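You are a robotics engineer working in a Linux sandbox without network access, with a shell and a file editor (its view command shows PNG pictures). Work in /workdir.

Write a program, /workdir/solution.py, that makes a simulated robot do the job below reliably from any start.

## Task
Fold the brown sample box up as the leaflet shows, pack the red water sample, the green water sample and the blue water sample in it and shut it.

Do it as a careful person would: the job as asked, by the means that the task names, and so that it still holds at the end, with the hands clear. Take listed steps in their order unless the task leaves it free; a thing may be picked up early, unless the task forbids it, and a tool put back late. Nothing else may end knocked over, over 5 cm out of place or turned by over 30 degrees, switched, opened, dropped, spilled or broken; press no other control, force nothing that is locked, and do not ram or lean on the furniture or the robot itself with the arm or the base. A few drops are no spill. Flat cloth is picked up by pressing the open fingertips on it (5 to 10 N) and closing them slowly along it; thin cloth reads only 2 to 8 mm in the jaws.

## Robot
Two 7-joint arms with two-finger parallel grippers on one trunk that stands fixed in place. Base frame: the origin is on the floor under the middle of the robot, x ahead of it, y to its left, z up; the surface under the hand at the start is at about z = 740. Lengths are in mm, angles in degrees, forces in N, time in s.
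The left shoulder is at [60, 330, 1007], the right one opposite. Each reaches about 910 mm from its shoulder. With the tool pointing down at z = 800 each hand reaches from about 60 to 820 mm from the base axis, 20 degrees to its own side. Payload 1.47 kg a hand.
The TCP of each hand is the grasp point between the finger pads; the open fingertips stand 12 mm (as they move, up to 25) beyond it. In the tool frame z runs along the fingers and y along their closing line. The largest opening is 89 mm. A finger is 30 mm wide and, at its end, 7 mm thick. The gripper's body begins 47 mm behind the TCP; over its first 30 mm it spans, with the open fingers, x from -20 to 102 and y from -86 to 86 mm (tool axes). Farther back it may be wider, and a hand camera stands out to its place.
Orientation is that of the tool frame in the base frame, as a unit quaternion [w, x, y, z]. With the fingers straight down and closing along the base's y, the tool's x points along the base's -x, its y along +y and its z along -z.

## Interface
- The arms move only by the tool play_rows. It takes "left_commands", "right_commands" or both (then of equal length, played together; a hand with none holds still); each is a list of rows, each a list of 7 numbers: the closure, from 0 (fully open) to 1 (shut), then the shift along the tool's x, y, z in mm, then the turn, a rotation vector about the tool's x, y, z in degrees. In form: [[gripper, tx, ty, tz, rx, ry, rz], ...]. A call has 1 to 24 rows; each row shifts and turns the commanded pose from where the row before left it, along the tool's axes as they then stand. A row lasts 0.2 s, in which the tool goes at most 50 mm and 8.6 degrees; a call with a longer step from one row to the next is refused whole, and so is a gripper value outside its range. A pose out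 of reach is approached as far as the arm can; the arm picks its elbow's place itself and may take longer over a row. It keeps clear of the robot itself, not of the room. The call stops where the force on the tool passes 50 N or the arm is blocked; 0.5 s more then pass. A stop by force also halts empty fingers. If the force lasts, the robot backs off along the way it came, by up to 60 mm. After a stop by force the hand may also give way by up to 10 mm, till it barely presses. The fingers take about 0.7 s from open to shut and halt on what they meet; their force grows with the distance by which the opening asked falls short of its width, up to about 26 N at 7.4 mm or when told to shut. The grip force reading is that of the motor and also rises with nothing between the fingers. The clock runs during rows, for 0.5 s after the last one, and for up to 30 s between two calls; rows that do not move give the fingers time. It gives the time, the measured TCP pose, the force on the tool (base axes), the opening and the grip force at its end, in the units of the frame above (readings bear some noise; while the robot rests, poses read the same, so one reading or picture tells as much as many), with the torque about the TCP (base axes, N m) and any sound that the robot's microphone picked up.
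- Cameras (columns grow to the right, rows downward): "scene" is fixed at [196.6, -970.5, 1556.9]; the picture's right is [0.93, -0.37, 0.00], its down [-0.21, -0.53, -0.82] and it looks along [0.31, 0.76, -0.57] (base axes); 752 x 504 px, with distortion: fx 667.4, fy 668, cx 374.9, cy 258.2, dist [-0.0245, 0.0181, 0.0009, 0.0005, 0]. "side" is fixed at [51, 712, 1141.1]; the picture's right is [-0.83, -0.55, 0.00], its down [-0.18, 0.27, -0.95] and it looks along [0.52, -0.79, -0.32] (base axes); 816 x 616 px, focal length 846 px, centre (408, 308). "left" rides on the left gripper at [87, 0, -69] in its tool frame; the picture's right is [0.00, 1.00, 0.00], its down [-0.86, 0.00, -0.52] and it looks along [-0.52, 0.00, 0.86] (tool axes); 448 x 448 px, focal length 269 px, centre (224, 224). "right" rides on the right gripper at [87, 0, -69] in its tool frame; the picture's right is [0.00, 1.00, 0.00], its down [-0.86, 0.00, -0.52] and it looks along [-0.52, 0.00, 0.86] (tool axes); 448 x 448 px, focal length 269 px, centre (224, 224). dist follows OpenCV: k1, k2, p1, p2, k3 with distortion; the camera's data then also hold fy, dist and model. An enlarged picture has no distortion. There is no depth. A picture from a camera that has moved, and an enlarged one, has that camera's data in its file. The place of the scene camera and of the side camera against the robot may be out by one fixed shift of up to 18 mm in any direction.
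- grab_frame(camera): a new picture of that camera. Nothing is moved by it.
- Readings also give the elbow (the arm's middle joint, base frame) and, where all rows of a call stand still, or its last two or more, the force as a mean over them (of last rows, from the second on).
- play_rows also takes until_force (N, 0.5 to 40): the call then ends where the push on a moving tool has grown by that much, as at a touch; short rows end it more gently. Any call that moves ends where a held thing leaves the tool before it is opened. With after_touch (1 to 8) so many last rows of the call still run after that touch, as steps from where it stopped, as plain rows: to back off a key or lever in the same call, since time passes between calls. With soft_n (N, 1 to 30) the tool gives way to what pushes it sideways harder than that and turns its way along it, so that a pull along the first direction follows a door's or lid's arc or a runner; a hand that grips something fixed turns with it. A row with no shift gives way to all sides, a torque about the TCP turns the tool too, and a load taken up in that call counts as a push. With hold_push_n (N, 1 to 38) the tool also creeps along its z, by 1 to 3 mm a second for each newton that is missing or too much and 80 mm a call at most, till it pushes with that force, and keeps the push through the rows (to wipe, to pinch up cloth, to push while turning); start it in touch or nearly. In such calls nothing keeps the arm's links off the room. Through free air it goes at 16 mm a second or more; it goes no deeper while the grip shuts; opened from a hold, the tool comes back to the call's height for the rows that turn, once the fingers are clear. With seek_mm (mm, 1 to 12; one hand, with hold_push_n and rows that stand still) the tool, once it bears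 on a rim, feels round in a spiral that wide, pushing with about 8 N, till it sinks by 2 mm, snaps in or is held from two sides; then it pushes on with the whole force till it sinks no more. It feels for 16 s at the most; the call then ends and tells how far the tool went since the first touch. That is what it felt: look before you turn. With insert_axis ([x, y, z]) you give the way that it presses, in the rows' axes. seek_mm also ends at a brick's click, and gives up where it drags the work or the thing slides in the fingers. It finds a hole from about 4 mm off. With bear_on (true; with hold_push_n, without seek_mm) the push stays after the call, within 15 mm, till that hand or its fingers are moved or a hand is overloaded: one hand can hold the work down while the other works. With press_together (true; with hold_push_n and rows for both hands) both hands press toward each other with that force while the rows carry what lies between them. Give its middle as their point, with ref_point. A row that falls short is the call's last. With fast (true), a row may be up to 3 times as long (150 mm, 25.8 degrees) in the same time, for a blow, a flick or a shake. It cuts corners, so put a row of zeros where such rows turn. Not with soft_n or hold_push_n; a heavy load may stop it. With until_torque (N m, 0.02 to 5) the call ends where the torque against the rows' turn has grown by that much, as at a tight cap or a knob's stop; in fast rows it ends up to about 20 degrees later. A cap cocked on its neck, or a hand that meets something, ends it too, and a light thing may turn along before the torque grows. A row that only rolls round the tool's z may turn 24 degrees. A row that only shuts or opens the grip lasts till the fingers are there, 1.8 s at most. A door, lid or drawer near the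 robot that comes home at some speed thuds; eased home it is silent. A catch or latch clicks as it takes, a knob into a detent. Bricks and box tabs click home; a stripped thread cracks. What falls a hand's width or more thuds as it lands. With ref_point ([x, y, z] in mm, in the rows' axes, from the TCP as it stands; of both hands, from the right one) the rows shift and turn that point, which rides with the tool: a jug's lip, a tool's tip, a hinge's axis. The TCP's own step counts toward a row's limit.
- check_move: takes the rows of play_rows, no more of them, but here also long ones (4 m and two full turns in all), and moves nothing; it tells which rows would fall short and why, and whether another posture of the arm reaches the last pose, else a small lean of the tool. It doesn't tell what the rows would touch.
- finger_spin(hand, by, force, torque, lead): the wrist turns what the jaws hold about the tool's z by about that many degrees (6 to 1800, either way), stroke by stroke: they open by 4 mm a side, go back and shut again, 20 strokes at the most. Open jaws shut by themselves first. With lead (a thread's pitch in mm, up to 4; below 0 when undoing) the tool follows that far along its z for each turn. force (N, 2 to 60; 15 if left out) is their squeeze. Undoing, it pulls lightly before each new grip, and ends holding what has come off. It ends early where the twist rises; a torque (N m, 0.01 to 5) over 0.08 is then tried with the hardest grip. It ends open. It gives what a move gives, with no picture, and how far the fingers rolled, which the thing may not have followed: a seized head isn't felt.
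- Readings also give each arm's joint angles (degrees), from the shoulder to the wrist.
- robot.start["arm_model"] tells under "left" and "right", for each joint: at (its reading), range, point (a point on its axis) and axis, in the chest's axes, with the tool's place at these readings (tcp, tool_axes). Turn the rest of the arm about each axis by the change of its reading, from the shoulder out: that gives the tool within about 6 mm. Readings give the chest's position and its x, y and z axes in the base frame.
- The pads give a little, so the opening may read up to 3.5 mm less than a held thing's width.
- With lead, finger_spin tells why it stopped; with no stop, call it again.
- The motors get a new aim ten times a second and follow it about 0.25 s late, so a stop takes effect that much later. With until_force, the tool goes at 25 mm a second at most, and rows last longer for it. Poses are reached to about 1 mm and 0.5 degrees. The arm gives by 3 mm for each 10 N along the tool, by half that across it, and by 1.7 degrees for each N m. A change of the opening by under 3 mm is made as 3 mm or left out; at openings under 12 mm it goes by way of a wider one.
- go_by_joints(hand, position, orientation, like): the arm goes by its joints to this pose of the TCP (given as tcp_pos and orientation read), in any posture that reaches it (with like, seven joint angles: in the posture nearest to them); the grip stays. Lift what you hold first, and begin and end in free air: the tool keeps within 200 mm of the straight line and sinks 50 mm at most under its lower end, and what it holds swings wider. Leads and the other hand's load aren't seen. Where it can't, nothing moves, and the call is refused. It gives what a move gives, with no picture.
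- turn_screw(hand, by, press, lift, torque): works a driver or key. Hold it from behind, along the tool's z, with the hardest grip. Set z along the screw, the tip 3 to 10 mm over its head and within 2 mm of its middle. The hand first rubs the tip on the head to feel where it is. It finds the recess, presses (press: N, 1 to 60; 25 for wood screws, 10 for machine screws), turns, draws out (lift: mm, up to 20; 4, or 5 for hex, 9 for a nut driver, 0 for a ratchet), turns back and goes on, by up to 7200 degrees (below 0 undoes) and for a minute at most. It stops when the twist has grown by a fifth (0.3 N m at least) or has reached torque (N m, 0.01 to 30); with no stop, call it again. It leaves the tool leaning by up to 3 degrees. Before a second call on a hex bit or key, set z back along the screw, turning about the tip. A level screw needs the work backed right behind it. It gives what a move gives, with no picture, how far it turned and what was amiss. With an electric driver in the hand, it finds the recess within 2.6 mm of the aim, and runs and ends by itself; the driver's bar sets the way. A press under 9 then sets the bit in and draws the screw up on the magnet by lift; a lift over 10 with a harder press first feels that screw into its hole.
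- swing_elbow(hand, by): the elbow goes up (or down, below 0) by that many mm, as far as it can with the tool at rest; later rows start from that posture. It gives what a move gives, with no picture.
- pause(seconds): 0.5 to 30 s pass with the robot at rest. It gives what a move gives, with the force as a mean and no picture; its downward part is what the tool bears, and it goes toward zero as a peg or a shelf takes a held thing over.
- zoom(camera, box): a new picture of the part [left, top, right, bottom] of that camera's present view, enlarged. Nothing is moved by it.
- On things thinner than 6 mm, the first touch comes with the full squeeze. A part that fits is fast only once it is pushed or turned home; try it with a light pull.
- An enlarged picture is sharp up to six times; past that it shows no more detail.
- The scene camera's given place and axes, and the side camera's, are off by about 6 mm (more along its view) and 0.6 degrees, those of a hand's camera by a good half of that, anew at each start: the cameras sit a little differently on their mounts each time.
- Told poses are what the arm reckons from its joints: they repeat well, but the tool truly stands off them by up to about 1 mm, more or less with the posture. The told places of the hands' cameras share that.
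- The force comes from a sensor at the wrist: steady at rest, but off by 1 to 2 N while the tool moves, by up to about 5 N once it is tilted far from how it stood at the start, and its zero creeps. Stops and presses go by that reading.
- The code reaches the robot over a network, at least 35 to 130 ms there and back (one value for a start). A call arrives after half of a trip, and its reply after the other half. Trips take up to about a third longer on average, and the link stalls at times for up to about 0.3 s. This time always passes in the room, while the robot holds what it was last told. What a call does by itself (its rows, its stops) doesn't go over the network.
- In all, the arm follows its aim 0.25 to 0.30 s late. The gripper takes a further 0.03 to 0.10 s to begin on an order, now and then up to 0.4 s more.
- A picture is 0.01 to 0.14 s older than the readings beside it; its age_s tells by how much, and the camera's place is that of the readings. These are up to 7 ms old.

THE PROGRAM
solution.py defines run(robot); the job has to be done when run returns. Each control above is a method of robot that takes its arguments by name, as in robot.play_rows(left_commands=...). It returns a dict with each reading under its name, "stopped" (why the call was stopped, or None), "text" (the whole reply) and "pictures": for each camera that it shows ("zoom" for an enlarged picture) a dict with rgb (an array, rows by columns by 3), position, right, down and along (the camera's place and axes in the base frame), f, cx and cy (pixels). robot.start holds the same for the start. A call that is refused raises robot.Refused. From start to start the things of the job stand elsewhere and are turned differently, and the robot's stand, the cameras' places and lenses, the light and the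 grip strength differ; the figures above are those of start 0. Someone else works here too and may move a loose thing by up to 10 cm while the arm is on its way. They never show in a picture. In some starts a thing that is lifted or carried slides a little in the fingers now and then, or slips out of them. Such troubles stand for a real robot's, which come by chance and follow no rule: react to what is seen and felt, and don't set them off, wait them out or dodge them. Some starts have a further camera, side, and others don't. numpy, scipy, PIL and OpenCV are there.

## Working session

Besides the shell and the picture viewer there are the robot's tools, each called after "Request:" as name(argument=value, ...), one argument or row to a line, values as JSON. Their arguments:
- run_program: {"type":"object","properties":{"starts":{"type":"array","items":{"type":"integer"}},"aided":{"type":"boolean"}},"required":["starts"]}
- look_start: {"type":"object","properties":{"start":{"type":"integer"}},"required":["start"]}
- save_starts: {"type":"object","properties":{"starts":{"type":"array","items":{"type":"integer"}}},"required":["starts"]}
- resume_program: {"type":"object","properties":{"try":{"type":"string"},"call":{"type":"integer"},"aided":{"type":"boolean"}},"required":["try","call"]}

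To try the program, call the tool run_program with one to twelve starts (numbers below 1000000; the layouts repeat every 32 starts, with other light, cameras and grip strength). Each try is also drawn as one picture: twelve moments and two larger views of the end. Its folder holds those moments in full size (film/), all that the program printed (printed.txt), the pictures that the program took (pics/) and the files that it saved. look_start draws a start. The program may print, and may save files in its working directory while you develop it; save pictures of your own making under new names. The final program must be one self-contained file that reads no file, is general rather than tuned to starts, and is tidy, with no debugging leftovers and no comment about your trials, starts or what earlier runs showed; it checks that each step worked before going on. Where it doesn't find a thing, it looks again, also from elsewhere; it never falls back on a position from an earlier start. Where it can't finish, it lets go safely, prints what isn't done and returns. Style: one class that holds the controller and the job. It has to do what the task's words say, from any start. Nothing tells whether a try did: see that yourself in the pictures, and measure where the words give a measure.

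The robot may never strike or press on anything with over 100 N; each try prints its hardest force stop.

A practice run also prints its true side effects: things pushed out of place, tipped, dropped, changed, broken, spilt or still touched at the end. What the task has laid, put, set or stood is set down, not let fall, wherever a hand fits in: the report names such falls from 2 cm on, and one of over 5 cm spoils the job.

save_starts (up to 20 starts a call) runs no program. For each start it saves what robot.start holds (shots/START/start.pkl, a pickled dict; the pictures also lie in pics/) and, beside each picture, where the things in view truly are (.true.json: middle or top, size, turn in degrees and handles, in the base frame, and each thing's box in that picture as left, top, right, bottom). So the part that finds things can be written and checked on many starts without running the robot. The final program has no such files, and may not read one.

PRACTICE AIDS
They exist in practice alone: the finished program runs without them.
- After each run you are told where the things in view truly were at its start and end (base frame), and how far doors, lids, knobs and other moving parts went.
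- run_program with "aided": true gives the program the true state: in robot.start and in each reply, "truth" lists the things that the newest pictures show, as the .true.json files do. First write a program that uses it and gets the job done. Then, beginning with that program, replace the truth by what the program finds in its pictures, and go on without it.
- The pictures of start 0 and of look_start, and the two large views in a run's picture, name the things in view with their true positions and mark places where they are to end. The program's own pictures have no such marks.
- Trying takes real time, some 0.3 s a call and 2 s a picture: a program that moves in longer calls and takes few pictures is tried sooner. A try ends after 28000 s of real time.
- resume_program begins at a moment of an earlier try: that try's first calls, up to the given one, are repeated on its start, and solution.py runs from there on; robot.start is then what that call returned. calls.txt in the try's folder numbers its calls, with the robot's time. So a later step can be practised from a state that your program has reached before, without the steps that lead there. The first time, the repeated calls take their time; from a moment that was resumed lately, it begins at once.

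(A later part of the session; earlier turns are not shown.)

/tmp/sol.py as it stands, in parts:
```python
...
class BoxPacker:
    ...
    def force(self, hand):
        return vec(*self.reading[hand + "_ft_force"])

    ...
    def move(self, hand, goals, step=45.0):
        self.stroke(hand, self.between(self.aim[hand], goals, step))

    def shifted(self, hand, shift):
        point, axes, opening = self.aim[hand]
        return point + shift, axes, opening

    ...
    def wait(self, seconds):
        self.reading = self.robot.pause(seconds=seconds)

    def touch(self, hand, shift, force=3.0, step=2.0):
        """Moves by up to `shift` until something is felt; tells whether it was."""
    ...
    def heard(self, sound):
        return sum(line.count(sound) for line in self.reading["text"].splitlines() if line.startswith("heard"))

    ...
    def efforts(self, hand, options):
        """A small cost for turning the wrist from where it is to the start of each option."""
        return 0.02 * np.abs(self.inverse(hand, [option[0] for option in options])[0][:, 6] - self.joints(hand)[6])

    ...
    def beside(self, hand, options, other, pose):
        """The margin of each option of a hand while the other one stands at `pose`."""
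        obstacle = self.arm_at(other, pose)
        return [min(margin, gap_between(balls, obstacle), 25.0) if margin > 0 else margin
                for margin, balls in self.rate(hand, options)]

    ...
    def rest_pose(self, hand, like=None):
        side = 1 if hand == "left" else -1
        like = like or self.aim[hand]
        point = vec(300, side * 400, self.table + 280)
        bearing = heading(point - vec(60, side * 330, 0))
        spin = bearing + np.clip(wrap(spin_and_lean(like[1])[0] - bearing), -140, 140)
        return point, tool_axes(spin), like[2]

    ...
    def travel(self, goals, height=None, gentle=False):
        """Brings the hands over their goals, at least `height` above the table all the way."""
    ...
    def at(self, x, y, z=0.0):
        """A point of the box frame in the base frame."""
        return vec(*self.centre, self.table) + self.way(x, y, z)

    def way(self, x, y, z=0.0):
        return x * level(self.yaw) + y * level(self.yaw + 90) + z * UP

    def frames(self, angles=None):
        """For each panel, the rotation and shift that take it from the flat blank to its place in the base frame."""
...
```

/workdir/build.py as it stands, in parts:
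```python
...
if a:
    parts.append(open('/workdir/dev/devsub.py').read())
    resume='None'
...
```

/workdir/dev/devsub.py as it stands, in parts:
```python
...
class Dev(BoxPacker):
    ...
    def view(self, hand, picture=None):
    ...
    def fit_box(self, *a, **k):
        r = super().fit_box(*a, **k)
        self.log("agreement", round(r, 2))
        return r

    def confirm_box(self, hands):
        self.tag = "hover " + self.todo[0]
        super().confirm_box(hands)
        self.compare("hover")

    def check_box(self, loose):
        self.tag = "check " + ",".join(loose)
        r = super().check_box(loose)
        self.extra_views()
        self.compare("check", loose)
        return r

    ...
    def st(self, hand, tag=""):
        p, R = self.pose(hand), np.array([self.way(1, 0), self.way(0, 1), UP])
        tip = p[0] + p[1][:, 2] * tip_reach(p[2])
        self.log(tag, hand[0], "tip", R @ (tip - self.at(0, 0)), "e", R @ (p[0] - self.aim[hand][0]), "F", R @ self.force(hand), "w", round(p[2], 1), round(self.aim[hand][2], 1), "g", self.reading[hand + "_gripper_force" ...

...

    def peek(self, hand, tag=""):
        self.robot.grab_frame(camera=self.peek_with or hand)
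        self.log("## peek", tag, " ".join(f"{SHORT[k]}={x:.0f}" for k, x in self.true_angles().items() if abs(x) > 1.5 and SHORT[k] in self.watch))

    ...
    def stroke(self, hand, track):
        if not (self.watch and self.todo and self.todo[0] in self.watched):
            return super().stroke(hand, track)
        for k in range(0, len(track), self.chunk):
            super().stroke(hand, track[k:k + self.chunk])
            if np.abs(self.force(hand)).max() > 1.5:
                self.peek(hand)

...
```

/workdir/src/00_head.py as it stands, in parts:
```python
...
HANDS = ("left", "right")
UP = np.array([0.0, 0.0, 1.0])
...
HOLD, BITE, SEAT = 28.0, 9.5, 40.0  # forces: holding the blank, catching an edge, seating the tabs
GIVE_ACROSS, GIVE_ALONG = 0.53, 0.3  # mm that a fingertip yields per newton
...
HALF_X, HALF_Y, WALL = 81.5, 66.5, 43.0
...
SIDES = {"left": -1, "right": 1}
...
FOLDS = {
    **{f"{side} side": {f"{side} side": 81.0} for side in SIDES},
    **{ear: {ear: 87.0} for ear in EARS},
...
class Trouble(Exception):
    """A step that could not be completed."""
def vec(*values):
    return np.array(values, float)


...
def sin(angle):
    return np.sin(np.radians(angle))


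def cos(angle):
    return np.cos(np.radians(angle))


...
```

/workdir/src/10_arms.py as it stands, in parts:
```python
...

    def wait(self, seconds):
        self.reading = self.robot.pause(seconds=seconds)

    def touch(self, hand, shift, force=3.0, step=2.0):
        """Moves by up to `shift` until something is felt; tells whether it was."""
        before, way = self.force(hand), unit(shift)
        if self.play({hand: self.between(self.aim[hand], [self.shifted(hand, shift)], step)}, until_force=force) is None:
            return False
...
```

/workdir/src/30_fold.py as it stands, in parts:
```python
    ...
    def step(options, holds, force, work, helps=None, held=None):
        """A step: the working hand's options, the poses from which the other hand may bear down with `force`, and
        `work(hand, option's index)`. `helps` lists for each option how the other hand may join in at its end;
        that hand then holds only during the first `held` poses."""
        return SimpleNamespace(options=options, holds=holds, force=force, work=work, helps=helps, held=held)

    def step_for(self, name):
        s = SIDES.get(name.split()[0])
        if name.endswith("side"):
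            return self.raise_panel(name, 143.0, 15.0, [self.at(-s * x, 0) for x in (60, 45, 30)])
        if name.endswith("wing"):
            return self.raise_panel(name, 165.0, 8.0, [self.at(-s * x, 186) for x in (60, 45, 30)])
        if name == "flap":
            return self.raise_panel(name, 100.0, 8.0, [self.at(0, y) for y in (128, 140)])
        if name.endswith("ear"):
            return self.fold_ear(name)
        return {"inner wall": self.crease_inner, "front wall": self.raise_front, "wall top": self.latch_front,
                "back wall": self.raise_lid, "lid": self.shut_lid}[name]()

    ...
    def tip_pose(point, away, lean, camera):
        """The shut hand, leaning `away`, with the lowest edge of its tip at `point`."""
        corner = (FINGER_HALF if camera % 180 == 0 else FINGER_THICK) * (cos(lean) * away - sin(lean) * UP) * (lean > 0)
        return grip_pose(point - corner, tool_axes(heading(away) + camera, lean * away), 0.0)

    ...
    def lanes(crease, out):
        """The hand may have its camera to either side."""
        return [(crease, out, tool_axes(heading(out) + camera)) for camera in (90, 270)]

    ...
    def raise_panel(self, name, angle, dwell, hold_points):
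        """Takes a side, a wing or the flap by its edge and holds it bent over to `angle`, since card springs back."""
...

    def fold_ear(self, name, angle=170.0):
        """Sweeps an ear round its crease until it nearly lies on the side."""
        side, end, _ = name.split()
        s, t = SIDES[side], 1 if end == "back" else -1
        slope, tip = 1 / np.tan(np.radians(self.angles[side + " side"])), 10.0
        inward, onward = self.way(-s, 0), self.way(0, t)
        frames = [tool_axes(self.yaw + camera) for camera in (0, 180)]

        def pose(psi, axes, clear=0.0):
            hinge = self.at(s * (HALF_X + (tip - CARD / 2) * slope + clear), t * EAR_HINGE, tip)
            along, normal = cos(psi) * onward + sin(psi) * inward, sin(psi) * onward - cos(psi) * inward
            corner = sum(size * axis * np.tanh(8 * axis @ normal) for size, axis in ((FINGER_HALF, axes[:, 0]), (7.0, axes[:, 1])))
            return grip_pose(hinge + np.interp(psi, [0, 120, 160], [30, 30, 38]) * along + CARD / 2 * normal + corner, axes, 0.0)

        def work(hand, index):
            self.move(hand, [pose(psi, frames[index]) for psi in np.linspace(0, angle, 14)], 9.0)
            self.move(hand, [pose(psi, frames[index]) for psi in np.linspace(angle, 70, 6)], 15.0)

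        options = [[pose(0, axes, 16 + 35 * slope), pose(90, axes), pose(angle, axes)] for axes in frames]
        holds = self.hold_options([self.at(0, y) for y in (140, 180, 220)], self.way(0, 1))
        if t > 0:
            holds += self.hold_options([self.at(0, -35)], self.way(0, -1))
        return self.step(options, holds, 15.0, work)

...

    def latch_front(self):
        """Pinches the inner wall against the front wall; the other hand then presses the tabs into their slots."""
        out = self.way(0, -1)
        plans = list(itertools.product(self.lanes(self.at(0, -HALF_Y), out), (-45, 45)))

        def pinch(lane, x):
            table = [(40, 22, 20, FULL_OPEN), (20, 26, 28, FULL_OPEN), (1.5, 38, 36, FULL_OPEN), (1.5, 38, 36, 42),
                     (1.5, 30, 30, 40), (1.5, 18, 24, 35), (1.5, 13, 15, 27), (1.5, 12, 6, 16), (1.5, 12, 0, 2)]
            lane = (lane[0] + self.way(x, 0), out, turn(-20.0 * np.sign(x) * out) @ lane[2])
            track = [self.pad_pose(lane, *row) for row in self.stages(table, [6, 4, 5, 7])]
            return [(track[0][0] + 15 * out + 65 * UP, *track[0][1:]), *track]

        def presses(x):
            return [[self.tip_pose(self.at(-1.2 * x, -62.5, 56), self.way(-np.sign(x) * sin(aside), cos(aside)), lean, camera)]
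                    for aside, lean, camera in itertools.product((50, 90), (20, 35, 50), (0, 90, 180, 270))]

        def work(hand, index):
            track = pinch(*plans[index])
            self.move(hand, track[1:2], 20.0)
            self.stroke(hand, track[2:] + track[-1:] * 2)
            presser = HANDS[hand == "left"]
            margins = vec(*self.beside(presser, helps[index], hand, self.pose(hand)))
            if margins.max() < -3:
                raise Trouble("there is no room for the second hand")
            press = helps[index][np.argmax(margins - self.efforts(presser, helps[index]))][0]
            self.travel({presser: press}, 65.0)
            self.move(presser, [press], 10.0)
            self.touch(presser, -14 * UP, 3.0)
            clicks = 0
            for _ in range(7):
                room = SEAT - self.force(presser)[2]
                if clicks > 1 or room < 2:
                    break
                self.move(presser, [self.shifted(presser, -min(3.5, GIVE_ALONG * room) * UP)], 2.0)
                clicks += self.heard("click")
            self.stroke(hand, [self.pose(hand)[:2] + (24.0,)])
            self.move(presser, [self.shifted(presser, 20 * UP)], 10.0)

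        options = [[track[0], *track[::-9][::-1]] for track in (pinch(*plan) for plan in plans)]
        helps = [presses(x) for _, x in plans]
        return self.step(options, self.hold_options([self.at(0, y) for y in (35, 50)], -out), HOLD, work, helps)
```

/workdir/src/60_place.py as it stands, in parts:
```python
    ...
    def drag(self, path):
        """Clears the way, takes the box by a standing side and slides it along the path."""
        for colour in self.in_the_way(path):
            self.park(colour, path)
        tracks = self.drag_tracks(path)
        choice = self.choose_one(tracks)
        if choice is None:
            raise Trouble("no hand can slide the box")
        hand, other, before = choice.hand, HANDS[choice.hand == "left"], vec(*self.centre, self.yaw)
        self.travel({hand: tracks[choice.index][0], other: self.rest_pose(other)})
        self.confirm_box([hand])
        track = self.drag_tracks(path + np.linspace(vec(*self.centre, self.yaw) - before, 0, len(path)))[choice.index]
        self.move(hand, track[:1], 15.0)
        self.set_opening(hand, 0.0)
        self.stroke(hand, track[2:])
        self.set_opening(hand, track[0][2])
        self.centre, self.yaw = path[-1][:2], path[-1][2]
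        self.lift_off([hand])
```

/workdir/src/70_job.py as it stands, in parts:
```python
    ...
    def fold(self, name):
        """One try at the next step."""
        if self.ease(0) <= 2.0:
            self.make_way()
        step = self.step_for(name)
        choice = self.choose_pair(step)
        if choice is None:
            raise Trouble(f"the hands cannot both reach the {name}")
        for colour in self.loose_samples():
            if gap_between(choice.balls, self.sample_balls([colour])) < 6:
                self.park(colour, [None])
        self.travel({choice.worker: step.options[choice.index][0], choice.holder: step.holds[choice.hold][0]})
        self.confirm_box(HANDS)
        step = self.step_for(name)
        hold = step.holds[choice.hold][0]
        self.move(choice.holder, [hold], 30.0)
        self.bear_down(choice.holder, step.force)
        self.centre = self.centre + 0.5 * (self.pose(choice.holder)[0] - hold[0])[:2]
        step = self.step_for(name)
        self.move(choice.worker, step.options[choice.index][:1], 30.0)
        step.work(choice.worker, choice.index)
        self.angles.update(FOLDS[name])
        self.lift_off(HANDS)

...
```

```bash
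cd /workdir && sed -n '/## drag/,/####  fold the right side/p' runs/052_start3/log.txt | grep -v -E "elbows|agreement" | cut -c1-150 | head -22; sed -n '/####  fold the right front ear/,/####  fold the inner/p' runs/052_start6/log.txt | grep -v -E "elbows|agreement" | cut -c1-150 | sed -n '4,12p'
```

```text
[36 66s] ## drag [410.1 -29.4 -89.7] -> [440. -60. -30.] []
[37 75s]  5 l tip [-430.2 -106.8  268.6] e [-0.1  0.9  0.7] F [-0.2 -0.2  0.9] w 88.9 88.9 g 0.2
[37 75s]  7 r tip [-83.7   0.9  70.5] e [-0.2  1.   0.5] F [0.5 0.5 0. ] w 34.3 34.8 g 0.1
[39 77s]  5 l tip [-165.9    5.6  302.8] e [ 0.4  0.2 -0.1] F [-0.1 -0.2  0.3] w 88.9 88.9 g 0.0
[39 77s]  7 r tip [213.6   3.2 302.8] e [-0.1 -0.2  0.1] F [ 0.2 -0.3 -0.5] w 88.5 88.9 g 0.1
[41 77s] ## check at [410. -30.] -89.7  err [-2.  -1.2] 0.3  true Ls=82
[41 77s] ## hover at [410. -30.] -89.7  err [-2.  -1.2] 0.3  true Ls=82
[43 84s] 27 r tip [-83.9   0.6  16.3] e [-0.1  0.8  0.3] F [ 0.6 -0.   1.6] w 34.3 34.8 g 0.0
[44 86s]  1 r tip [-83.5   0.7  15.4] e [ 0.1  0.8 -0.7] F [ 0.3  0.1 -0.3] w 0.0 0.0 g 22.6
[45 90s] 16 r tip [-13.2 -41.9  15.6] e [-1.2  0.5 -0.5] F [ 0.1  0.5 -0.1] w 0.0 0.0 g 22.6
[46 91s]  1 r tip [-13.3 -41.7  15.6] e [-1.3  0.7 -0.4] F [-0.2  0.5 -0.4] w 34.6 34.8 g 0.1
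[47 92s]  2 r tip [-83.8   0.3  69.4] e [-0.1  0.3 -0.6] F [ 0.   0.1 -0.2] w 34.6 34.8 g 0.2
[48 94s]  1 l tip [-102.9  174.6  303. ] e [0.4 0.6 0.1] F [0.1 0.5 0.4] w 88.9 88.9 g 0.0
[48 94s]  9 r tip [  86.6 -155.   301.8] e [-0.1  0.1 -0.9] F [0.4 0.3 0.1] w 88.5 88.9 g 0.1
[50 94s] ## check at [436.2 -68.8] -30.2  err [ 24.6 -43.2] 59.4 VISION-OFF true Ls=64
[50 94s] ####  fold the right side
[130 224s] ## drag [415.4 -27.1 -89. ] -> [440. -60. -30.] []
[131 232s]  6 l tip [-429.8 -106.7  268.6] e [-0.8  1.3  0.7] F [ 0.1 -0.2 -0.4] w 88.9 88.9 g 0.1
[131 232s]  6 r tip [-84.    1.9  72.4] e [1.5 1.9 0.3] F [ 0.2 -0.  -0.3] w 45.1 45.0 g 0.0
[133 235s]  1 l tip [-429.2 -108.9  267.3] e [-0.2 -0.9 -0.6] F [ 0.2 -0.4  0.2] w 88.9 88.9 g 0.1
[133 235s]  1 r tip [-85.9  -1.2  72.6] e [-0.7 -1.3  0.5] F [ 0.3  0.2 -0.1] w 45.1 45.0 g 0.0
[134 236s]  1 l tip [-429.2 -108.8  267.2] e [-0.2 -0.8 -0.7] F [ 0.1 -0.4  0.2] w 88.9 88.9 g 0.0
[164 298s]  1 l tip [124.5 -94.   75.8] e [-0.1 -0.9  0.2] F [ 0.2  0.2 -0.2] w 0.0 0.0 g 23.1
[164 298s]  1 r tip [ -0.6 133.3  77.7] e [-0.6 -0.1  0.4] F [ 0.1 -0.3  0.2] w 0.0 0.0 g 22.5
[166 298s] ## hover at [497.9  -7.9] -119.2  err [ 1.6 -0.5] -0.3  true Ls=67 Rs=76 Lf=90 Lb=89 Rb=86
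[167 300s]  3 r tip [ -0.2 133.8   9.1] e [-0.1  0.3  0.1] F [-0.1 -0.3 -0.1] w 0.0 0.0 g 23.1
[167 300s] ## pair 30 left 1 right 7
[168 301s]  5 r tip [ -1.1 133.9   3.2] e [-1.   0.5 -5.8] F [ 4.5 -4.1 15.1] w 0.0 0.0 g 22.6
[169 302s]  3 l tip [125.1 -93.4   9.4] e [ 0.5 -0.1 -0.6] F [ 0.5 -0.2  0.2] w 0.0 0.0 g 22.3
[170 307s] 20 l tip [ 59.1 -33.   10.3] e [-1.6 -0.7  0.3] F [-3.3 -2.7  1.9] w 0.0 0.0 g 22.7
[171 309s]  8 l tip [ 72.  -82.6   9.5] e [ 1.2 -0.9 -0.5] F [-0.2  0.1  0. ] w 0.0 0.0 g 22.7
```

```bash
cd /workdir && python3 - <<'EOF'
p='/workdir/src/30_fold.py'; s=open(p).read()
s=s.replace("self.raise_panel(name, 143.0, 15.0,","self.raise_panel(name, 163.0, 12.0,")
s=s.replace("def fold_ear(self, name, angle=170.0):","def fold_ear(self, name, angle=162.0):")
s=s.replace('''slope, tip = 1 / np.tan(np.radians(self.angles[side + " side"])), 10.0''','''slope, tip = 1 / np.tan(np.radians(self.angles[side + " side"])), 18.0
        start = min(self.angles.get(name, 0.0), 0.0)''')
s=s.replace('''            self.move(hand, [pose(psi, frames[index]) for psi in np.linspace(0, angle, 14)], 9.0)
''','''            self.move(hand, [pose(psi, frames[index]) for psi in np.linspace(start, angle, 14)], 9.0)
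            self.wait(2.0)
''')
s=s.replace("options = [[pose(0, axes, 16 + 35 * slope),","options = [[pose(start, axes, 14 + 27 * max(slope, 0)),")
a=s.index("        def presses(x):"); b=s.index("        options = [[track[0], *track[::-9][::-1]]")
s=s[:a]+'''        def presses(x):
            return [[self.tip_pose(self.at(-1.2 * x, -62.5, 56), self.way(-np.sign(x) * sin(aside), cos(aside)), lean, camera)]
                    for aside, lean, camera in tilts]

        def work(hand, index):
            track, presser = pinch(*plans[index]), HANDS[hand == "left"]
            self.move(hand, track[1:2], 20.0)
            self.stroke(hand, track[2:-12])
            for k in range(-12, 0, 3):
                self.stroke(hand, track[k:][:3])
                self.await_slack(hand, track[k:][2])
            options = presses(plans[index][1])
            margins = vec(*self.beside(presser, options, hand, self.pose(hand)))
            if margins.max() < -3:
                raise Trouble("there is no room for the second hand")
            costs = self.efforts(presser, options) + [(90 - aside) / 4 for aside, _, _ in tilts]
            press = options[np.argmax(np.where(margins > 0, margins - costs, margins - 50))][0]
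            self.travel({presser: press}, 65.0)
            self.move(presser, [(press[0] + (self.pose(hand)[0] - track[-1][0]) @ out * out, *press[1:])], 10.0)
            self.touch(presser, -14 * UP, 3.0)
            clicks = 0
            for _ in range(10):
                room = SEAT - self.force(presser)[2]
                if clicks > 1 or room < 2:
                    break
                self.move(presser, [self.shifted(presser, -min(3.5, GIVE_ALONG * room) * UP)], 2.0)
                clicks += self.heard("click")
            self.stroke(hand, [self.pose(hand)[:2] + (24.0,)])
            self.move(presser, [self.shifted(presser, 20 * UP)], 10.0)

'''+s[b:]
s=s.replace('''        plans = list(itertools.product(self.lanes(self.at(0, -HALF_Y), out), (-45, 45)))
''','''        plans = list(itertools.product(self.lanes(self.at(0, -HALF_Y), out), (-45, 45)))
        tilts = list(itertools.product((50, 90), (20, 35, 50), (0, 90, 180, 270)))
''')
s=s.replace('''    def latch_front(self):''','''    def await_slack(self, hand, pose):
        """Gives card that binds the time to slide, so that the hand gets near the pose without forcing it."""
        for _ in range(4):
            if np.linalg.norm(self.pose(hand)[0] - pose[0]) < 9 and self.pose(hand)[2] < max(pose[2], 7) + 5:
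                return
            self.wait(2.0)
        if np.linalg.norm(self.force(hand)) > 22 or self.pose(hand)[2] > pose[2] + 22:
            raise Trouble("the inner wall binds")

    def latch_front(self):''')
open(p,'w').write(s)
p='/workdir/src/00_head.py'; s=open(p).read()
s=s.replace('''{f"{side} side": 81.0} for side in SIDES}''','''{f"{side} side": 90.0, f"{side} front ear": -18.0, f"{side} back ear": -18.0} for side in SIDES}''')
open(p,'w').write(s)
p='/workdir/src/70_job.py'; s=open(p).read()
a=s.index("    def confirm_box("); b=s.index("    def check_box(")
s=s[:a]+'''    def hover(self, goals, hands):
        """Brings the hands over their goals and corrects the box's place by a close look with the given hands."""
        self.travel(goals)
        centre, yaw = self.centre, self.yaw
        if self.fit_box([self.view(hand) for hand in hands]) < 0.5:
            self.centre, self.yaw = centre, yaw
            self.check_box(())
            if np.linalg.norm(self.centre - centre) > 8 or abs(self.yaw - yaw) > 3:
                raise Trouble("the box has been moved")
            self.travel(goals)

'''+s[b:]
s=s.replace('''        self.travel({choice.worker: step.options[choice.index][0], choice.holder: step.holds[choice.hold][0]})
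        self.confirm_box(HANDS)
''','''        self.hover({choice.worker: step.options[choice.index][0], choice.holder: step.holds[choice.hold][0]}, HANDS)
''')
open(p,'w').write(s)
p='/workdir/src/60_place.py'; s=open(p).read()
s=s.replace('''        self.travel({hand: tracks[choice.index][0], other: self.rest_pose(other)})
        self.confirm_box([hand])
''','''        self.hover({hand: tracks[choice.index][0], other: self.rest_pose(other)}, [hand])
''')
open(p,'w').write(s)
p='/workdir/dev/devsub.py'; s=open(p).read()
s=s.replace('''    def confirm_box(self, hands):
        self.tag = "hover " + self.todo[0]
        super().confirm_box(hands)''','''    def hover(self, goals, hands):
        self.tag = "hover " + self.todo[0]
        super().hover(goals, hands)''')
s=s.replace('''    def peek(self, hand, tag=""):''','''    def wait(self, seconds):
        super().wait(seconds)
        if self.watch and self.todo and self.todo[0] in self.watched:
            self.st(self.last_choice.worker, "wait")
            self.peek(self.last_choice.worker)

    def peek(self, hand, tag=""):''')
s=s.replace('''            if np.abs(self.force(hand)).max() > 1.5:''','''            if np.abs(self.force(hand)).max() > 1.5 and self.todo[0] == "wall top":''')
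open(p,'w').write(s)
EOF
cat > exp/watch.py <<'EOF'
Dev.watch, Dev.chunk, Dev.watched = ("A", "B", "C", "Ls", "Rs", "Lf", "Rf"), 99, ("wall top", "left side", "right side")
EOF
python3 build.py dev guided exp/watch.py; OMP_NUM_THREADS=1 timeout 500 python3 dev/dry.py 7 | tail -3
```

```text
  carry blue (('left', (0, 20), 24.0), array([511., -79.]))
The box is folded, packed and shut.
  sim 433 calls 233 cpu 50 worst 19
```

Request:
run_program(
  starts=[1,6,9,10,11],
  aided=true,
)

```text
start 1: the program ran to its end; ended at 592 s after 423 calls; force stops 0; side effects: none; picture: runs/054_start1/film.png
truly, at the start (base frame, mm): brown sample box middle [582.0, -13.0, 741.0], turned -136.0 degrees; red water sample middle [575.0, -259.0, 754.0], turned 62.0 degrees; brown sample box inside top [583.0, -15.0, 743.0], turned -136.0 degrees; green water sample middle [386.0, -76.0, 754.0], turned -108.0 degrees; blue water sample middle [616.0, 219.0, 754.0], turned 132.0 degrees; brown sample box right lid wing middle [635.0, -203.0, 741.0], turned to 0.0 degrees (shut 90.0, open 0.0); brown sample box right back ear middle [568.0, -148.0, 741.0], turned to 0.0 degrees (shut 90.0, open 0.0); brown sample box left front ear middle [594.0, 123.0, 741.0], turned to -0.0 degrees (shut 90.0, open 0.0); brown sample box inner wall middle [487.0, 86.0, 741.0], turned to 0.0 degrees (shut 90.0, open 0.0); brown sample box wall top middle [503.0, 68.0, 741.0], turned to -0.0 degrees (shut 90.0, open 0.0); brown sample box lid middle [701.0, -137.0, 741.0], turned to -0.0 degrees (shut 90.0, open 0.0); brown sample box front wall middle [521.0, 50.0, 741.0], turned to -0.0 degrees (shut 90.0, open 0.0); brown sample box lid flap middle [755.0,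 -193.0, 741.0], turned to 0.0 degrees (shut 90.0, open 0.0); brown sample box right side middle [508.0, -85.0, 741.0], turned to 0.0 degrees (shut 90.0, open 0.0); brown sample box back wall middle [643.0, -77.0, 741.0], turned to -0.0 degrees (shut 90.0, open 0.0); brown sample box left side middle [656.0, 58.0, 741.0], turned to 0.0 degrees (shut 90.0, open 0.0)
truly, at the end (base frame, mm): brown sample box middle [534.0, 97.0, 741.0], turned 150.0 degrees; red water sample middle [575.0, -259.0, 754.0], turned 62.0 degrees; brown sample box inside top [533.0, 95.0, 743.0], turned 150.0 degrees; green water sample middle [694.0, 296.0, 754.0], turned -180.0 degrees; blue water sample middle [632.0, -344.0, 754.0], turned 0.0 degrees; brown sample box right side middle [463.0, 138.0, 763.0], turned to 88.2 degrees (shut 90.0, open 0.0); brown sample box right front ear middle [518.0, 179.0, 764.0], turned to 88.8 degrees (shut 90.0, open 0.0); brown sample box lid flap middle [409.0, -120.0, 742.0], turned to 0.3 degrees (shut 90.0, open 0.0); brown sample box inner wall middle [570.0, 159.0, 786.0], turned to 82.0 degrees (shut 90.0, open 0.0); brown sample box wall top middle [580.0, 177.0, 779.0], turned to 36.7 degrees (shut 90.0, open 0.0); brown sample box right back ear middle [452.0, 70.0, 764.0], turned to 89.4 degrees (shut 90.0, open 0.0); brown sample box front wall middle [574.0, 166.0, 759.0], turned to 52.7 degrees (shut 90.0, open 0.0)
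truly, parts that move: brown sample box right lid wing turns from 90 (shut) to 0 (open) degrees: 0 at the start, 0 to 0.4 on the way, 0.4 at the end; brown sample box right back ear turns from 90 (shut) to 0 (open) degrees: 0 at the start, -48.5 to 160.5 on the way, 89.4 at the end; brown sample box left front ear turns from 90 (shut) to 0 (open) degrees: -0 at the start, -27.9 to 157.1 on the way, 87.8 at the end; brown sample box inner wall turns from 90 (shut) to 0 (open) degrees: 0 at the start, 0 to 139.1 on the way, 82 at the end; brown sample box wall top turns from 90 (shut) to 0 (open) degrees: -0 at the start, -0 to 70.9 on the way, 36.7 at the end; brown sample box lid turns from 90 (shut) to 0 (open) degrees: -0 at the start, -0.4 to 1.3 on the way, 0 at the end; brown sample box front wall turns from 90 (shut) to 0 (open) degrees: -0 at the start, -0.1 to 92.3 on the way, 52.7 at the end; brown sample box lid flap turns from 90 (shut) to 0 (open) degrees: 0 at the start, 0 to 0.3 on the way, 0.3 at the end
While trying to fold the wall top: a hand does not get to its place.
While trying to fold the wall top: a hand does not get to its place.
Not done: could not fold the wall top.

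start 6: the program ran to its end; ended at 715 s after 447 calls; force stops 0; side effects: none; picture: runs/054_start6/film.png
truly, at the start (base frame, mm): brown sample box middle [490.0, -6.0, 741.0], turned -122.0 degrees; red water sample middle [330.0, -158.0, 754.0], turned 178.0 degrees; brown sample box inside top [491.0, -7.0, 743.0], turned -122.0 degrees; green water sample middle [420.0, -204.0, 754.0], turned -119.0 degrees; blue water sample middle [568.0, 173.0, 754.0], turned 49.0 degrees; brown sample box left front ear middle [469.0, 129.0, 741.0], turned to -0.0 degrees (shut 90.0, open 0.0); brown sample box front wall middle [415.0, 41.0, 741.0], turned to -0.0 degrees (shut 90.0, open 0.0); brown sample box wall top middle [394.0, 55.0, 741.0], turned to -0.0 degrees (shut 90.0, open 0.0); brown sample box inner wall middle [373.0, 68.0, 741.0], turned to -0.0 degrees (shut 90.0, open 0.0); brown sample box left side middle [545.0, 81.0, 741.0], turned to 0.0 degrees (shut 90.0, open 0.0); brown sample box right side middle [434.0, -93.0, 741.0], turned to 0.0 degrees (shut 90.0, open 0.0); brown sample box right back ear middle [508.0, -140.0, 741.0], turned to 0.0 degrees (shut 90.0, open 0.0); brown sample box right front ear middle [358.0, -44.0, 741.0], turned to -0.0 degrees (shut 90.0, open 0.0); brown sample box left back ear middle [619.0, 34.0, 741.0], turned to 0.0 degrees (shut 90.0, open 0.0); brown sample box right lid wing middle [586.0, -178.0, 741.0], turned to 0.0 degrees (shut 90.0, open 0.0); brown sample box back wall middle [564.0, -53.0, 741.0], turned to -0.0 degrees (shut 90.0, open 0.0)
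truly, at the end (base frame, mm): brown sample box middle [446.0, -31.0, 741.0], turned -179.0 degrees; red water sample middle [494.0, -33.0, 757.0], turned -88.0 degrees; brown sample box inside top [446.0, -33.0, 743.0], turned -179.0 degrees; green water sample middle [447.0, -33.0, 757.0], turned -89.0 degrees; blue water sample middle [401.0, -36.0, 757.0], turned -90.0 degrees; brown sample box right back ear middle [389.0, -95.0, 763.0], turned to 89.6 degrees (shut 90.0, open 0.0); brown sample box back wall middle [447.0, -99.0, 763.0], turned to 87.3 degrees (shut 90.0, open 0.0); brown sample box left back ear middle [504.0, -94.0, 763.0], turned to 89.4 degrees (shut 90.0, open 0.0); brown sample box right lid wing middle [370.0, -37.0, 766.0], turned to 93.4 degrees (shut 90.0, open 0.0)
truly, parts that move: brown sample box left front ear turns from 90 (shut) to 0 (open) degrees: -0 at the start, -42.8 to 172 on the way, 89.5 at the end; brown sample box front wall turns from 90 (shut) to 0 (open) degrees: -0 at the start, -0.1 to 92.6 on the way, 89.4 at the end; brown sample box wall top turns from 90 (shut) to 0 (open) degrees: -0 at the start, -0 to 85.2 on the way, 82.5 at the end; brown sample box inner wall turns from 90 (shut) to 0 (open) degrees: -0 at the start, -0 to 146.1 on the way, 96.6 at the end; brown sample box left side turns from 90 (shut) to 0 (open) degrees: 0 at the start, 0 to 150.1 on the way, 89.7 at the end; brown sample box right side turns from 90 (shut) to 0 (open) degrees: 0 at the start, 0 to 153.4 on the way, 89.6 at the end; brown sample box right back ear turns from 90 (shut) to 0 (open) degrees: 0 at the start, -55 to 172 on the way, 89.6 at the end; brown sample box right front ear turns from 90 (shut) to 0 (open)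 degrees: -0 at the start, -55.1 to 140.3 on the way, 89.5 at the end
The box is folded, packed and shut.

start 9: the program ran to its end; ended at 748 s after 446 calls; force stops 0; side effects: none; picture: runs/054_start9/film.png
truly, at the start (base frame, mm): brown sample box middle [584.0, 28.0, 741.0], turned -120.0 degrees; red water sample middle [480.0, -119.0, 754.0], turned 104.0 degrees; brown sample box inside top [586.0, 28.0, 743.0], turned -120.0 degrees; green water sample middle [604.0, -197.0, 754.0], turned -8.0 degrees; blue water sample middle [747.0, 159.0, 754.0], turned -120.0 degrees; brown sample box right side middle [532.0, -61.0, 741.0], turned to 0.0 degrees (shut 90.0, open 0.0); brown sample box right front ear middle [454.0, -15.0, 741.0], turned to -0.0 degrees (shut 90.0, open 0.0); brown sample box right back ear middle [608.0, -105.0, 741.0], turned to 0.0 degrees (shut 90.0, open 0.0); brown sample box inner wall middle [465.0, 98.0, 741.0], turned to -0.0 degrees (shut 90.0, open 0.0); brown sample box wall top middle [486.0, 85.0, 741.0], turned to -0.0 degrees (shut 90.0, open 0.0); brown sample box left front ear middle [558.0, 163.0, 741.0], turned to -0.0 degrees (shut 90.0, open 0.0); brown sample box front wall middle [508.0, 73.0, 741.0], turned to -0.0 degrees (shut 90.0, open 0.0); brown sample box right lid wing middle [688.0, -139.0, 741.0], turned to 0.0 degrees (shut 90.0, open 0.0); brown sample box back wall middle [660.0, -16.0, 741.0], turned to -0.0 degrees (shut 90.0, open 0.0); brown sample box left side middle [636.0, 118.0, 741.0], turned to 0.0 degrees (shut 90.0, open 0.0); brown sample box lid middle [732.0, -58.0, 741.0], turned to -0.0 degrees (shut 90.0, open 0.0)
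truly, at the end (base frame, mm): brown sample box middle [630.0, 61.0, 741.0], turned 149.0 degrees; red water sample middle [668.0, 36.0, 757.0], turned -121.0 degrees; brown sample box inside top [629.0, 59.0, 743.0], turned 149.0 degrees; green water sample middle [631.0, 60.0, 757.0], turned -119.0 degrees; blue water sample middle [590.0, 80.0, 757.0], turned -121.0 degrees
truly, parts that move: brown sample box right side turns from 90 (shut) to 0 (open) degrees: 0 at the start, 0 to 153.5 on the way, 89.9 at the end; brown sample box right front ear turns from 90 (shut) to 0 (open) degrees: -0 at the start, -55.7 to 165.9 on the way, 89.5 at the end; brown sample box right back ear turns from 90 (shut) to 0 (open) degrees: 0 at the start, -55.6 to 161.3 on the way, 89.4 at the end; brown sample box inner wall turns from 90 (shut) to 0 (open) degrees: -0 at the start, -0 to 142.1 on the way, 89.7 at the end; brown sample box wall top turns from 90 (shut) to 0 (open) degrees: -0 at the start, -0 to 91.5 on the way, 89.3 at the end; brown sample box left front ear turns from 90 (shut) to 0 (open) degrees: -0 at the start, -27.9 to 162.5 on the way, 89.5 at the end; brown sample box front wall turns from 90 (shut) to 0 (open) degrees: -0 at the start, -0.1 to 92 on the way, 89.3 at the end; brown sample box right lid wing turns from 90 (shut) to 0 (open) degrees: 0 at the start, 0 to 156.6 on the way, 89.6 at the end
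The box is folded, packed and shut.

start 10: the program ran to its end; ended at 471 s after 266 calls; force stops 0; side effects: none; picture: runs/054_start10/film.png
truly, at the start (base frame, mm): brown sample box middle [628.0, -108.0, 741.0], turned 37.0 degrees; red water sample middle [353.0, -118.0, 754.0], turned -3.0 degrees; brown sample box inside top [627.0, -107.0, 743.0], turned 37.0 degrees; green water sample middle [470.0, -232.0, 754.0], turned -81.0 degrees; blue water sample middle [793.0, 43.0, 754.0], turned 132.0 degrees; brown sample box lid flap middle [479.0, 92.0, 741.0], turned to 0.0 degrees (shut 90.0, open 0.0); brown sample box lid middle [526.0, 29.0, 741.0], turned to -0.0 degrees (shut 90.0, open 0.0); brown sample box left lid wing middle [450.0, -24.0, 741.0], turned to 0.0 degrees (shut 90.0, open 0.0); brown sample box right lid wing middle [599.0, 87.0, 741.0], turned to 0.0 degrees (shut 90.0, open 0.0); brown sample box left side middle [545.0, -170.0, 741.0], turned to 0.0 degrees (shut 90.0, open 0.0); brown sample box left back ear middle [493.0, -99.0, 741.0], turned to 0.0 degrees (shut 90.0, open 0.0); brown sample box back wall middle [575.0, -37.0, 741.0], turned to -0.0 degrees (shut 90.0, open 0.0); brown sample box left front ear middle [599.0, -242.0, 741.0], turned to -0.0 degrees (shut 90.0, open 0.0); brown sample box right back ear middle [658.0, 23.0, 741.0], turned to 0.0 degrees (shut 90.0, open 0.0); brown sample box front wall middle [681.0, -179.0, 741.0], turned to -0.0 degrees (shut 90.0, open 0.0); brown sample box right side middle [711.0, -47.0, 741.0], turned to 0.0 degrees (shut 90.0, open 0.0)
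truly, at the end (base frame, mm): brown sample box middle [541.0, -123.0, 741.0], turned 62.0 degrees; red water sample middle [665.0, 169.0, 754.0], turned 1.0 degrees; brown sample box inside top [539.0, -122.0, 743.0], turned 62.0 degrees; green water sample middle [568.0, 137.0, 754.0], turned 0.0 degrees; blue water sample middle [793.0, 43.0, 754.0], turned 132.0 degrees; brown sample box left side middle [502.0, -195.0, 763.0], turned to 87.3 degrees (shut 90.0, open 0.0); brown sample box left back ear middle [457.0, -144.0, 764.0], turned to 89.2 degrees (shut 90.0, open 0.0); brown sample box left lid wing middle [344.0, -122.0, 742.0], turned to 0.9 degrees (shut 90.0, open 0.0); brown sample box left front ear middle [570.0, -201.0, 764.0], turned to 91.2 degrees (shut 90.0, open 0.0)
truly, parts that move: brown sample box lid flap turns from 90 (shut) to 0 (open) degrees: 0 at the start, 0 to 1.1 on the way, 0.9 at the end; brown sample box lid turns from 90 (shut) to 0 (open) degrees: -0 at the start, -0.4 to 0.5 on the way, -0.1 at the end; brown sample box left lid wing turns from 90 (shut) to 0 (open) degrees: 0 at the start, 0 to 1 on the way, 0.9 at the end; brown sample box right lid wing turns from 90 (shut) to 0 (open) degrees: 0 at the start, 0 to 1.4 on the way, 1.2 at the end; brown sample box left side turns from 90 (shut) to 0 (open) degrees: 0 at the start, 0 to 150.2 on the way, 87.3 at the end; brown sample box left back ear turns from 90 (shut) to 0 (open) degrees: 0 at the start, -43.5 to 160.1 on the way, 89.2 at the end; brown sample box back wall turns from 90 (shut) to 0 (open) degrees: -0 at the start, -0.7 to 0.7 on the way, 0.1 at the end; brown sample box left front ear turns from 90 (shut) to 0 (open) degrees: -0 at the start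, -43.5 to 162.3 on the way, 91.2 at the end
Not done: could not fold the inner wall.

start 11: the program ran to its end; ended at 783 s after 482 calls; force stops 0; side effects: none; picture: runs/054_start11/film.png
truly, at the start (base frame, mm): brown sample box middle [501.0, -95.0, 741.0], turned -121.0 degrees; red water sample middle [390.0, -240.0, 754.0], turned 53.0 degrees; brown sample box inside top [502.0, -96.0, 743.0], turned -121.0 degrees; green water sample middle [521.0, -301.0, 754.0], turned -18.0 degrees; blue water sample middle [766.0, 16.0, 754.0], turned -127.0 degrees; brown sample box left front ear middle [477.0, 40.0, 741.0], turned to -0.0 degrees (shut 90.0, open 0.0); brown sample box inner wall middle [383.0, -24.0, 741.0], turned to -0.0 degrees (shut 90.0, open 0.0); brown sample box wall top middle [404.0, -36.0, 741.0], turned to -0.0 degrees (shut 90.0, open 0.0); brown sample box front wall middle [425.0, -49.0, 741.0], turned to -0.0 degrees (shut 90.0, open 0.0); brown sample box left side middle [554.0, -7.0, 741.0], turned to 0.0 degrees (shut 90.0, open 0.0); brown sample box right back ear middle [522.0, -229.0, 741.0], turned to 0.0 degrees (shut 90.0, open 0.0); brown sample box right side middle [447.0, -183.0, 741.0], turned to 0.0 degrees (shut 90.0, open 0.0); brown sample box right front ear middle [370.0, -136.0, 741.0], turned to -0.0 degrees (shut 90.0, open 0.0); brown sample box right lid wing middle [601.0, -265.0, 741.0], turned to 0.0 degrees (shut 90.0, open 0.0); brown sample box left back ear middle [629.0, -53.0, 741.0], turned to 0.0 degrees (shut 90.0, open 0.0); brown sample box back wall middle [576.0, -141.0, 741.0], turned to -0.0 degrees (shut 90.0, open 0.0)
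truly, at the end (base frame, mm): brown sample box middle [515.0, -224.0, 741.0], turned -29.0 degrees; red water sample middle [477.0, -197.0, 757.0], turned 62.0 degrees; brown sample box inside top [516.0, -222.0, 743.0], turned -29.0 degrees; green water sample middle [514.0, -220.0, 757.0], turned 61.0 degrees; blue water sample middle [557.0, -246.0, 757.0], turned -119.0 degrees; brown sample box wall top middle [485.0, -279.0, 785.0], turned to 84.8 degrees (shut 90.0, open 0.0); brown sample box left front ear middle [437.0, -253.0, 763.0], turned to 89.5 degrees (shut 90.0, open 0.0); brown sample box front wall middle [483.0, -282.0, 763.0], turned to 89.3 degrees (shut 90.0, open 0.0); brown sample box inner wall middle [486.0, -276.0, 764.0], turned to 94.2 degrees (shut 90.0, open 0.0); brown sample box lid flap middle [489.0, -272.0, 762.0], turned to 84.3 degrees (shut 90.0, open 0.0); brown sample box right front ear middle [532.0, -306.0, 763.0], turned to 89.5 degrees (shut 90.0, open 0.0); brown sample box left side middle [444.0, -184.0, 763.0], turned to 89.6 degrees (shut 90.0, open 0.0); brown sample box left lid wing middle [450.0, -182.0, 766.0], turned to 90.1 degrees (shut 90.0, open 0.0); brown sample box lid middle [519.0, -218.0, 782.0], turned to 95.2 degrees (shut 90.0, open 0.0); brown sample box right lid wing middle [584.0, -256.0, 766.0], turned to 93.8 degrees (shut 90.0, open 0.0); brown sample box right side middle [587.0, -263.0, 763.0], turned to 89.6 degrees (shut 90.0, open 0.0)
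truly, parts that move: brown sample box left front ear turns from 90 (shut) to 0 (open) degrees: -0 at the start, -31.6 to 170.4 on the way, 89.5 at the end; brown sample box inner wall turns from 90 (shut) to 0 (open) degrees: -0 at the start, -0 to 136.3 on the way, 94.2 at the end; brown sample box wall top turns from 90 (shut) to 0 (open) degrees: -0 at the start, -0 to 86.2 on the way, 84.8 at the end; brown sample box front wall turns from 90 (shut) to 0 (open) degrees: -0 at the start, -0.1 to 90.8 on the way, 89.3 at the end; brown sample box left side turns from 90 (shut) to 0 (open) degrees: 0 at the start, 0 to 147.4 on the way, 89.6 at the end; brown sample box right back ear turns from 90 (shut) to 0 (open) degrees: 0 at the start, -53.4 to 157.1 on the way, 89.6 at the end; brown sample box right side turns from 90 (shut) to 0 (open) degrees: 0 at the start, 0 to 153 on the way, 89.6 at the end; brown sample box right front ear turns from 90 (shut) to 0 (open) degrees: -0 at the start, -53.4 to 172 on the way, 89.5 at the end
The box is folded, packed and shut.
```

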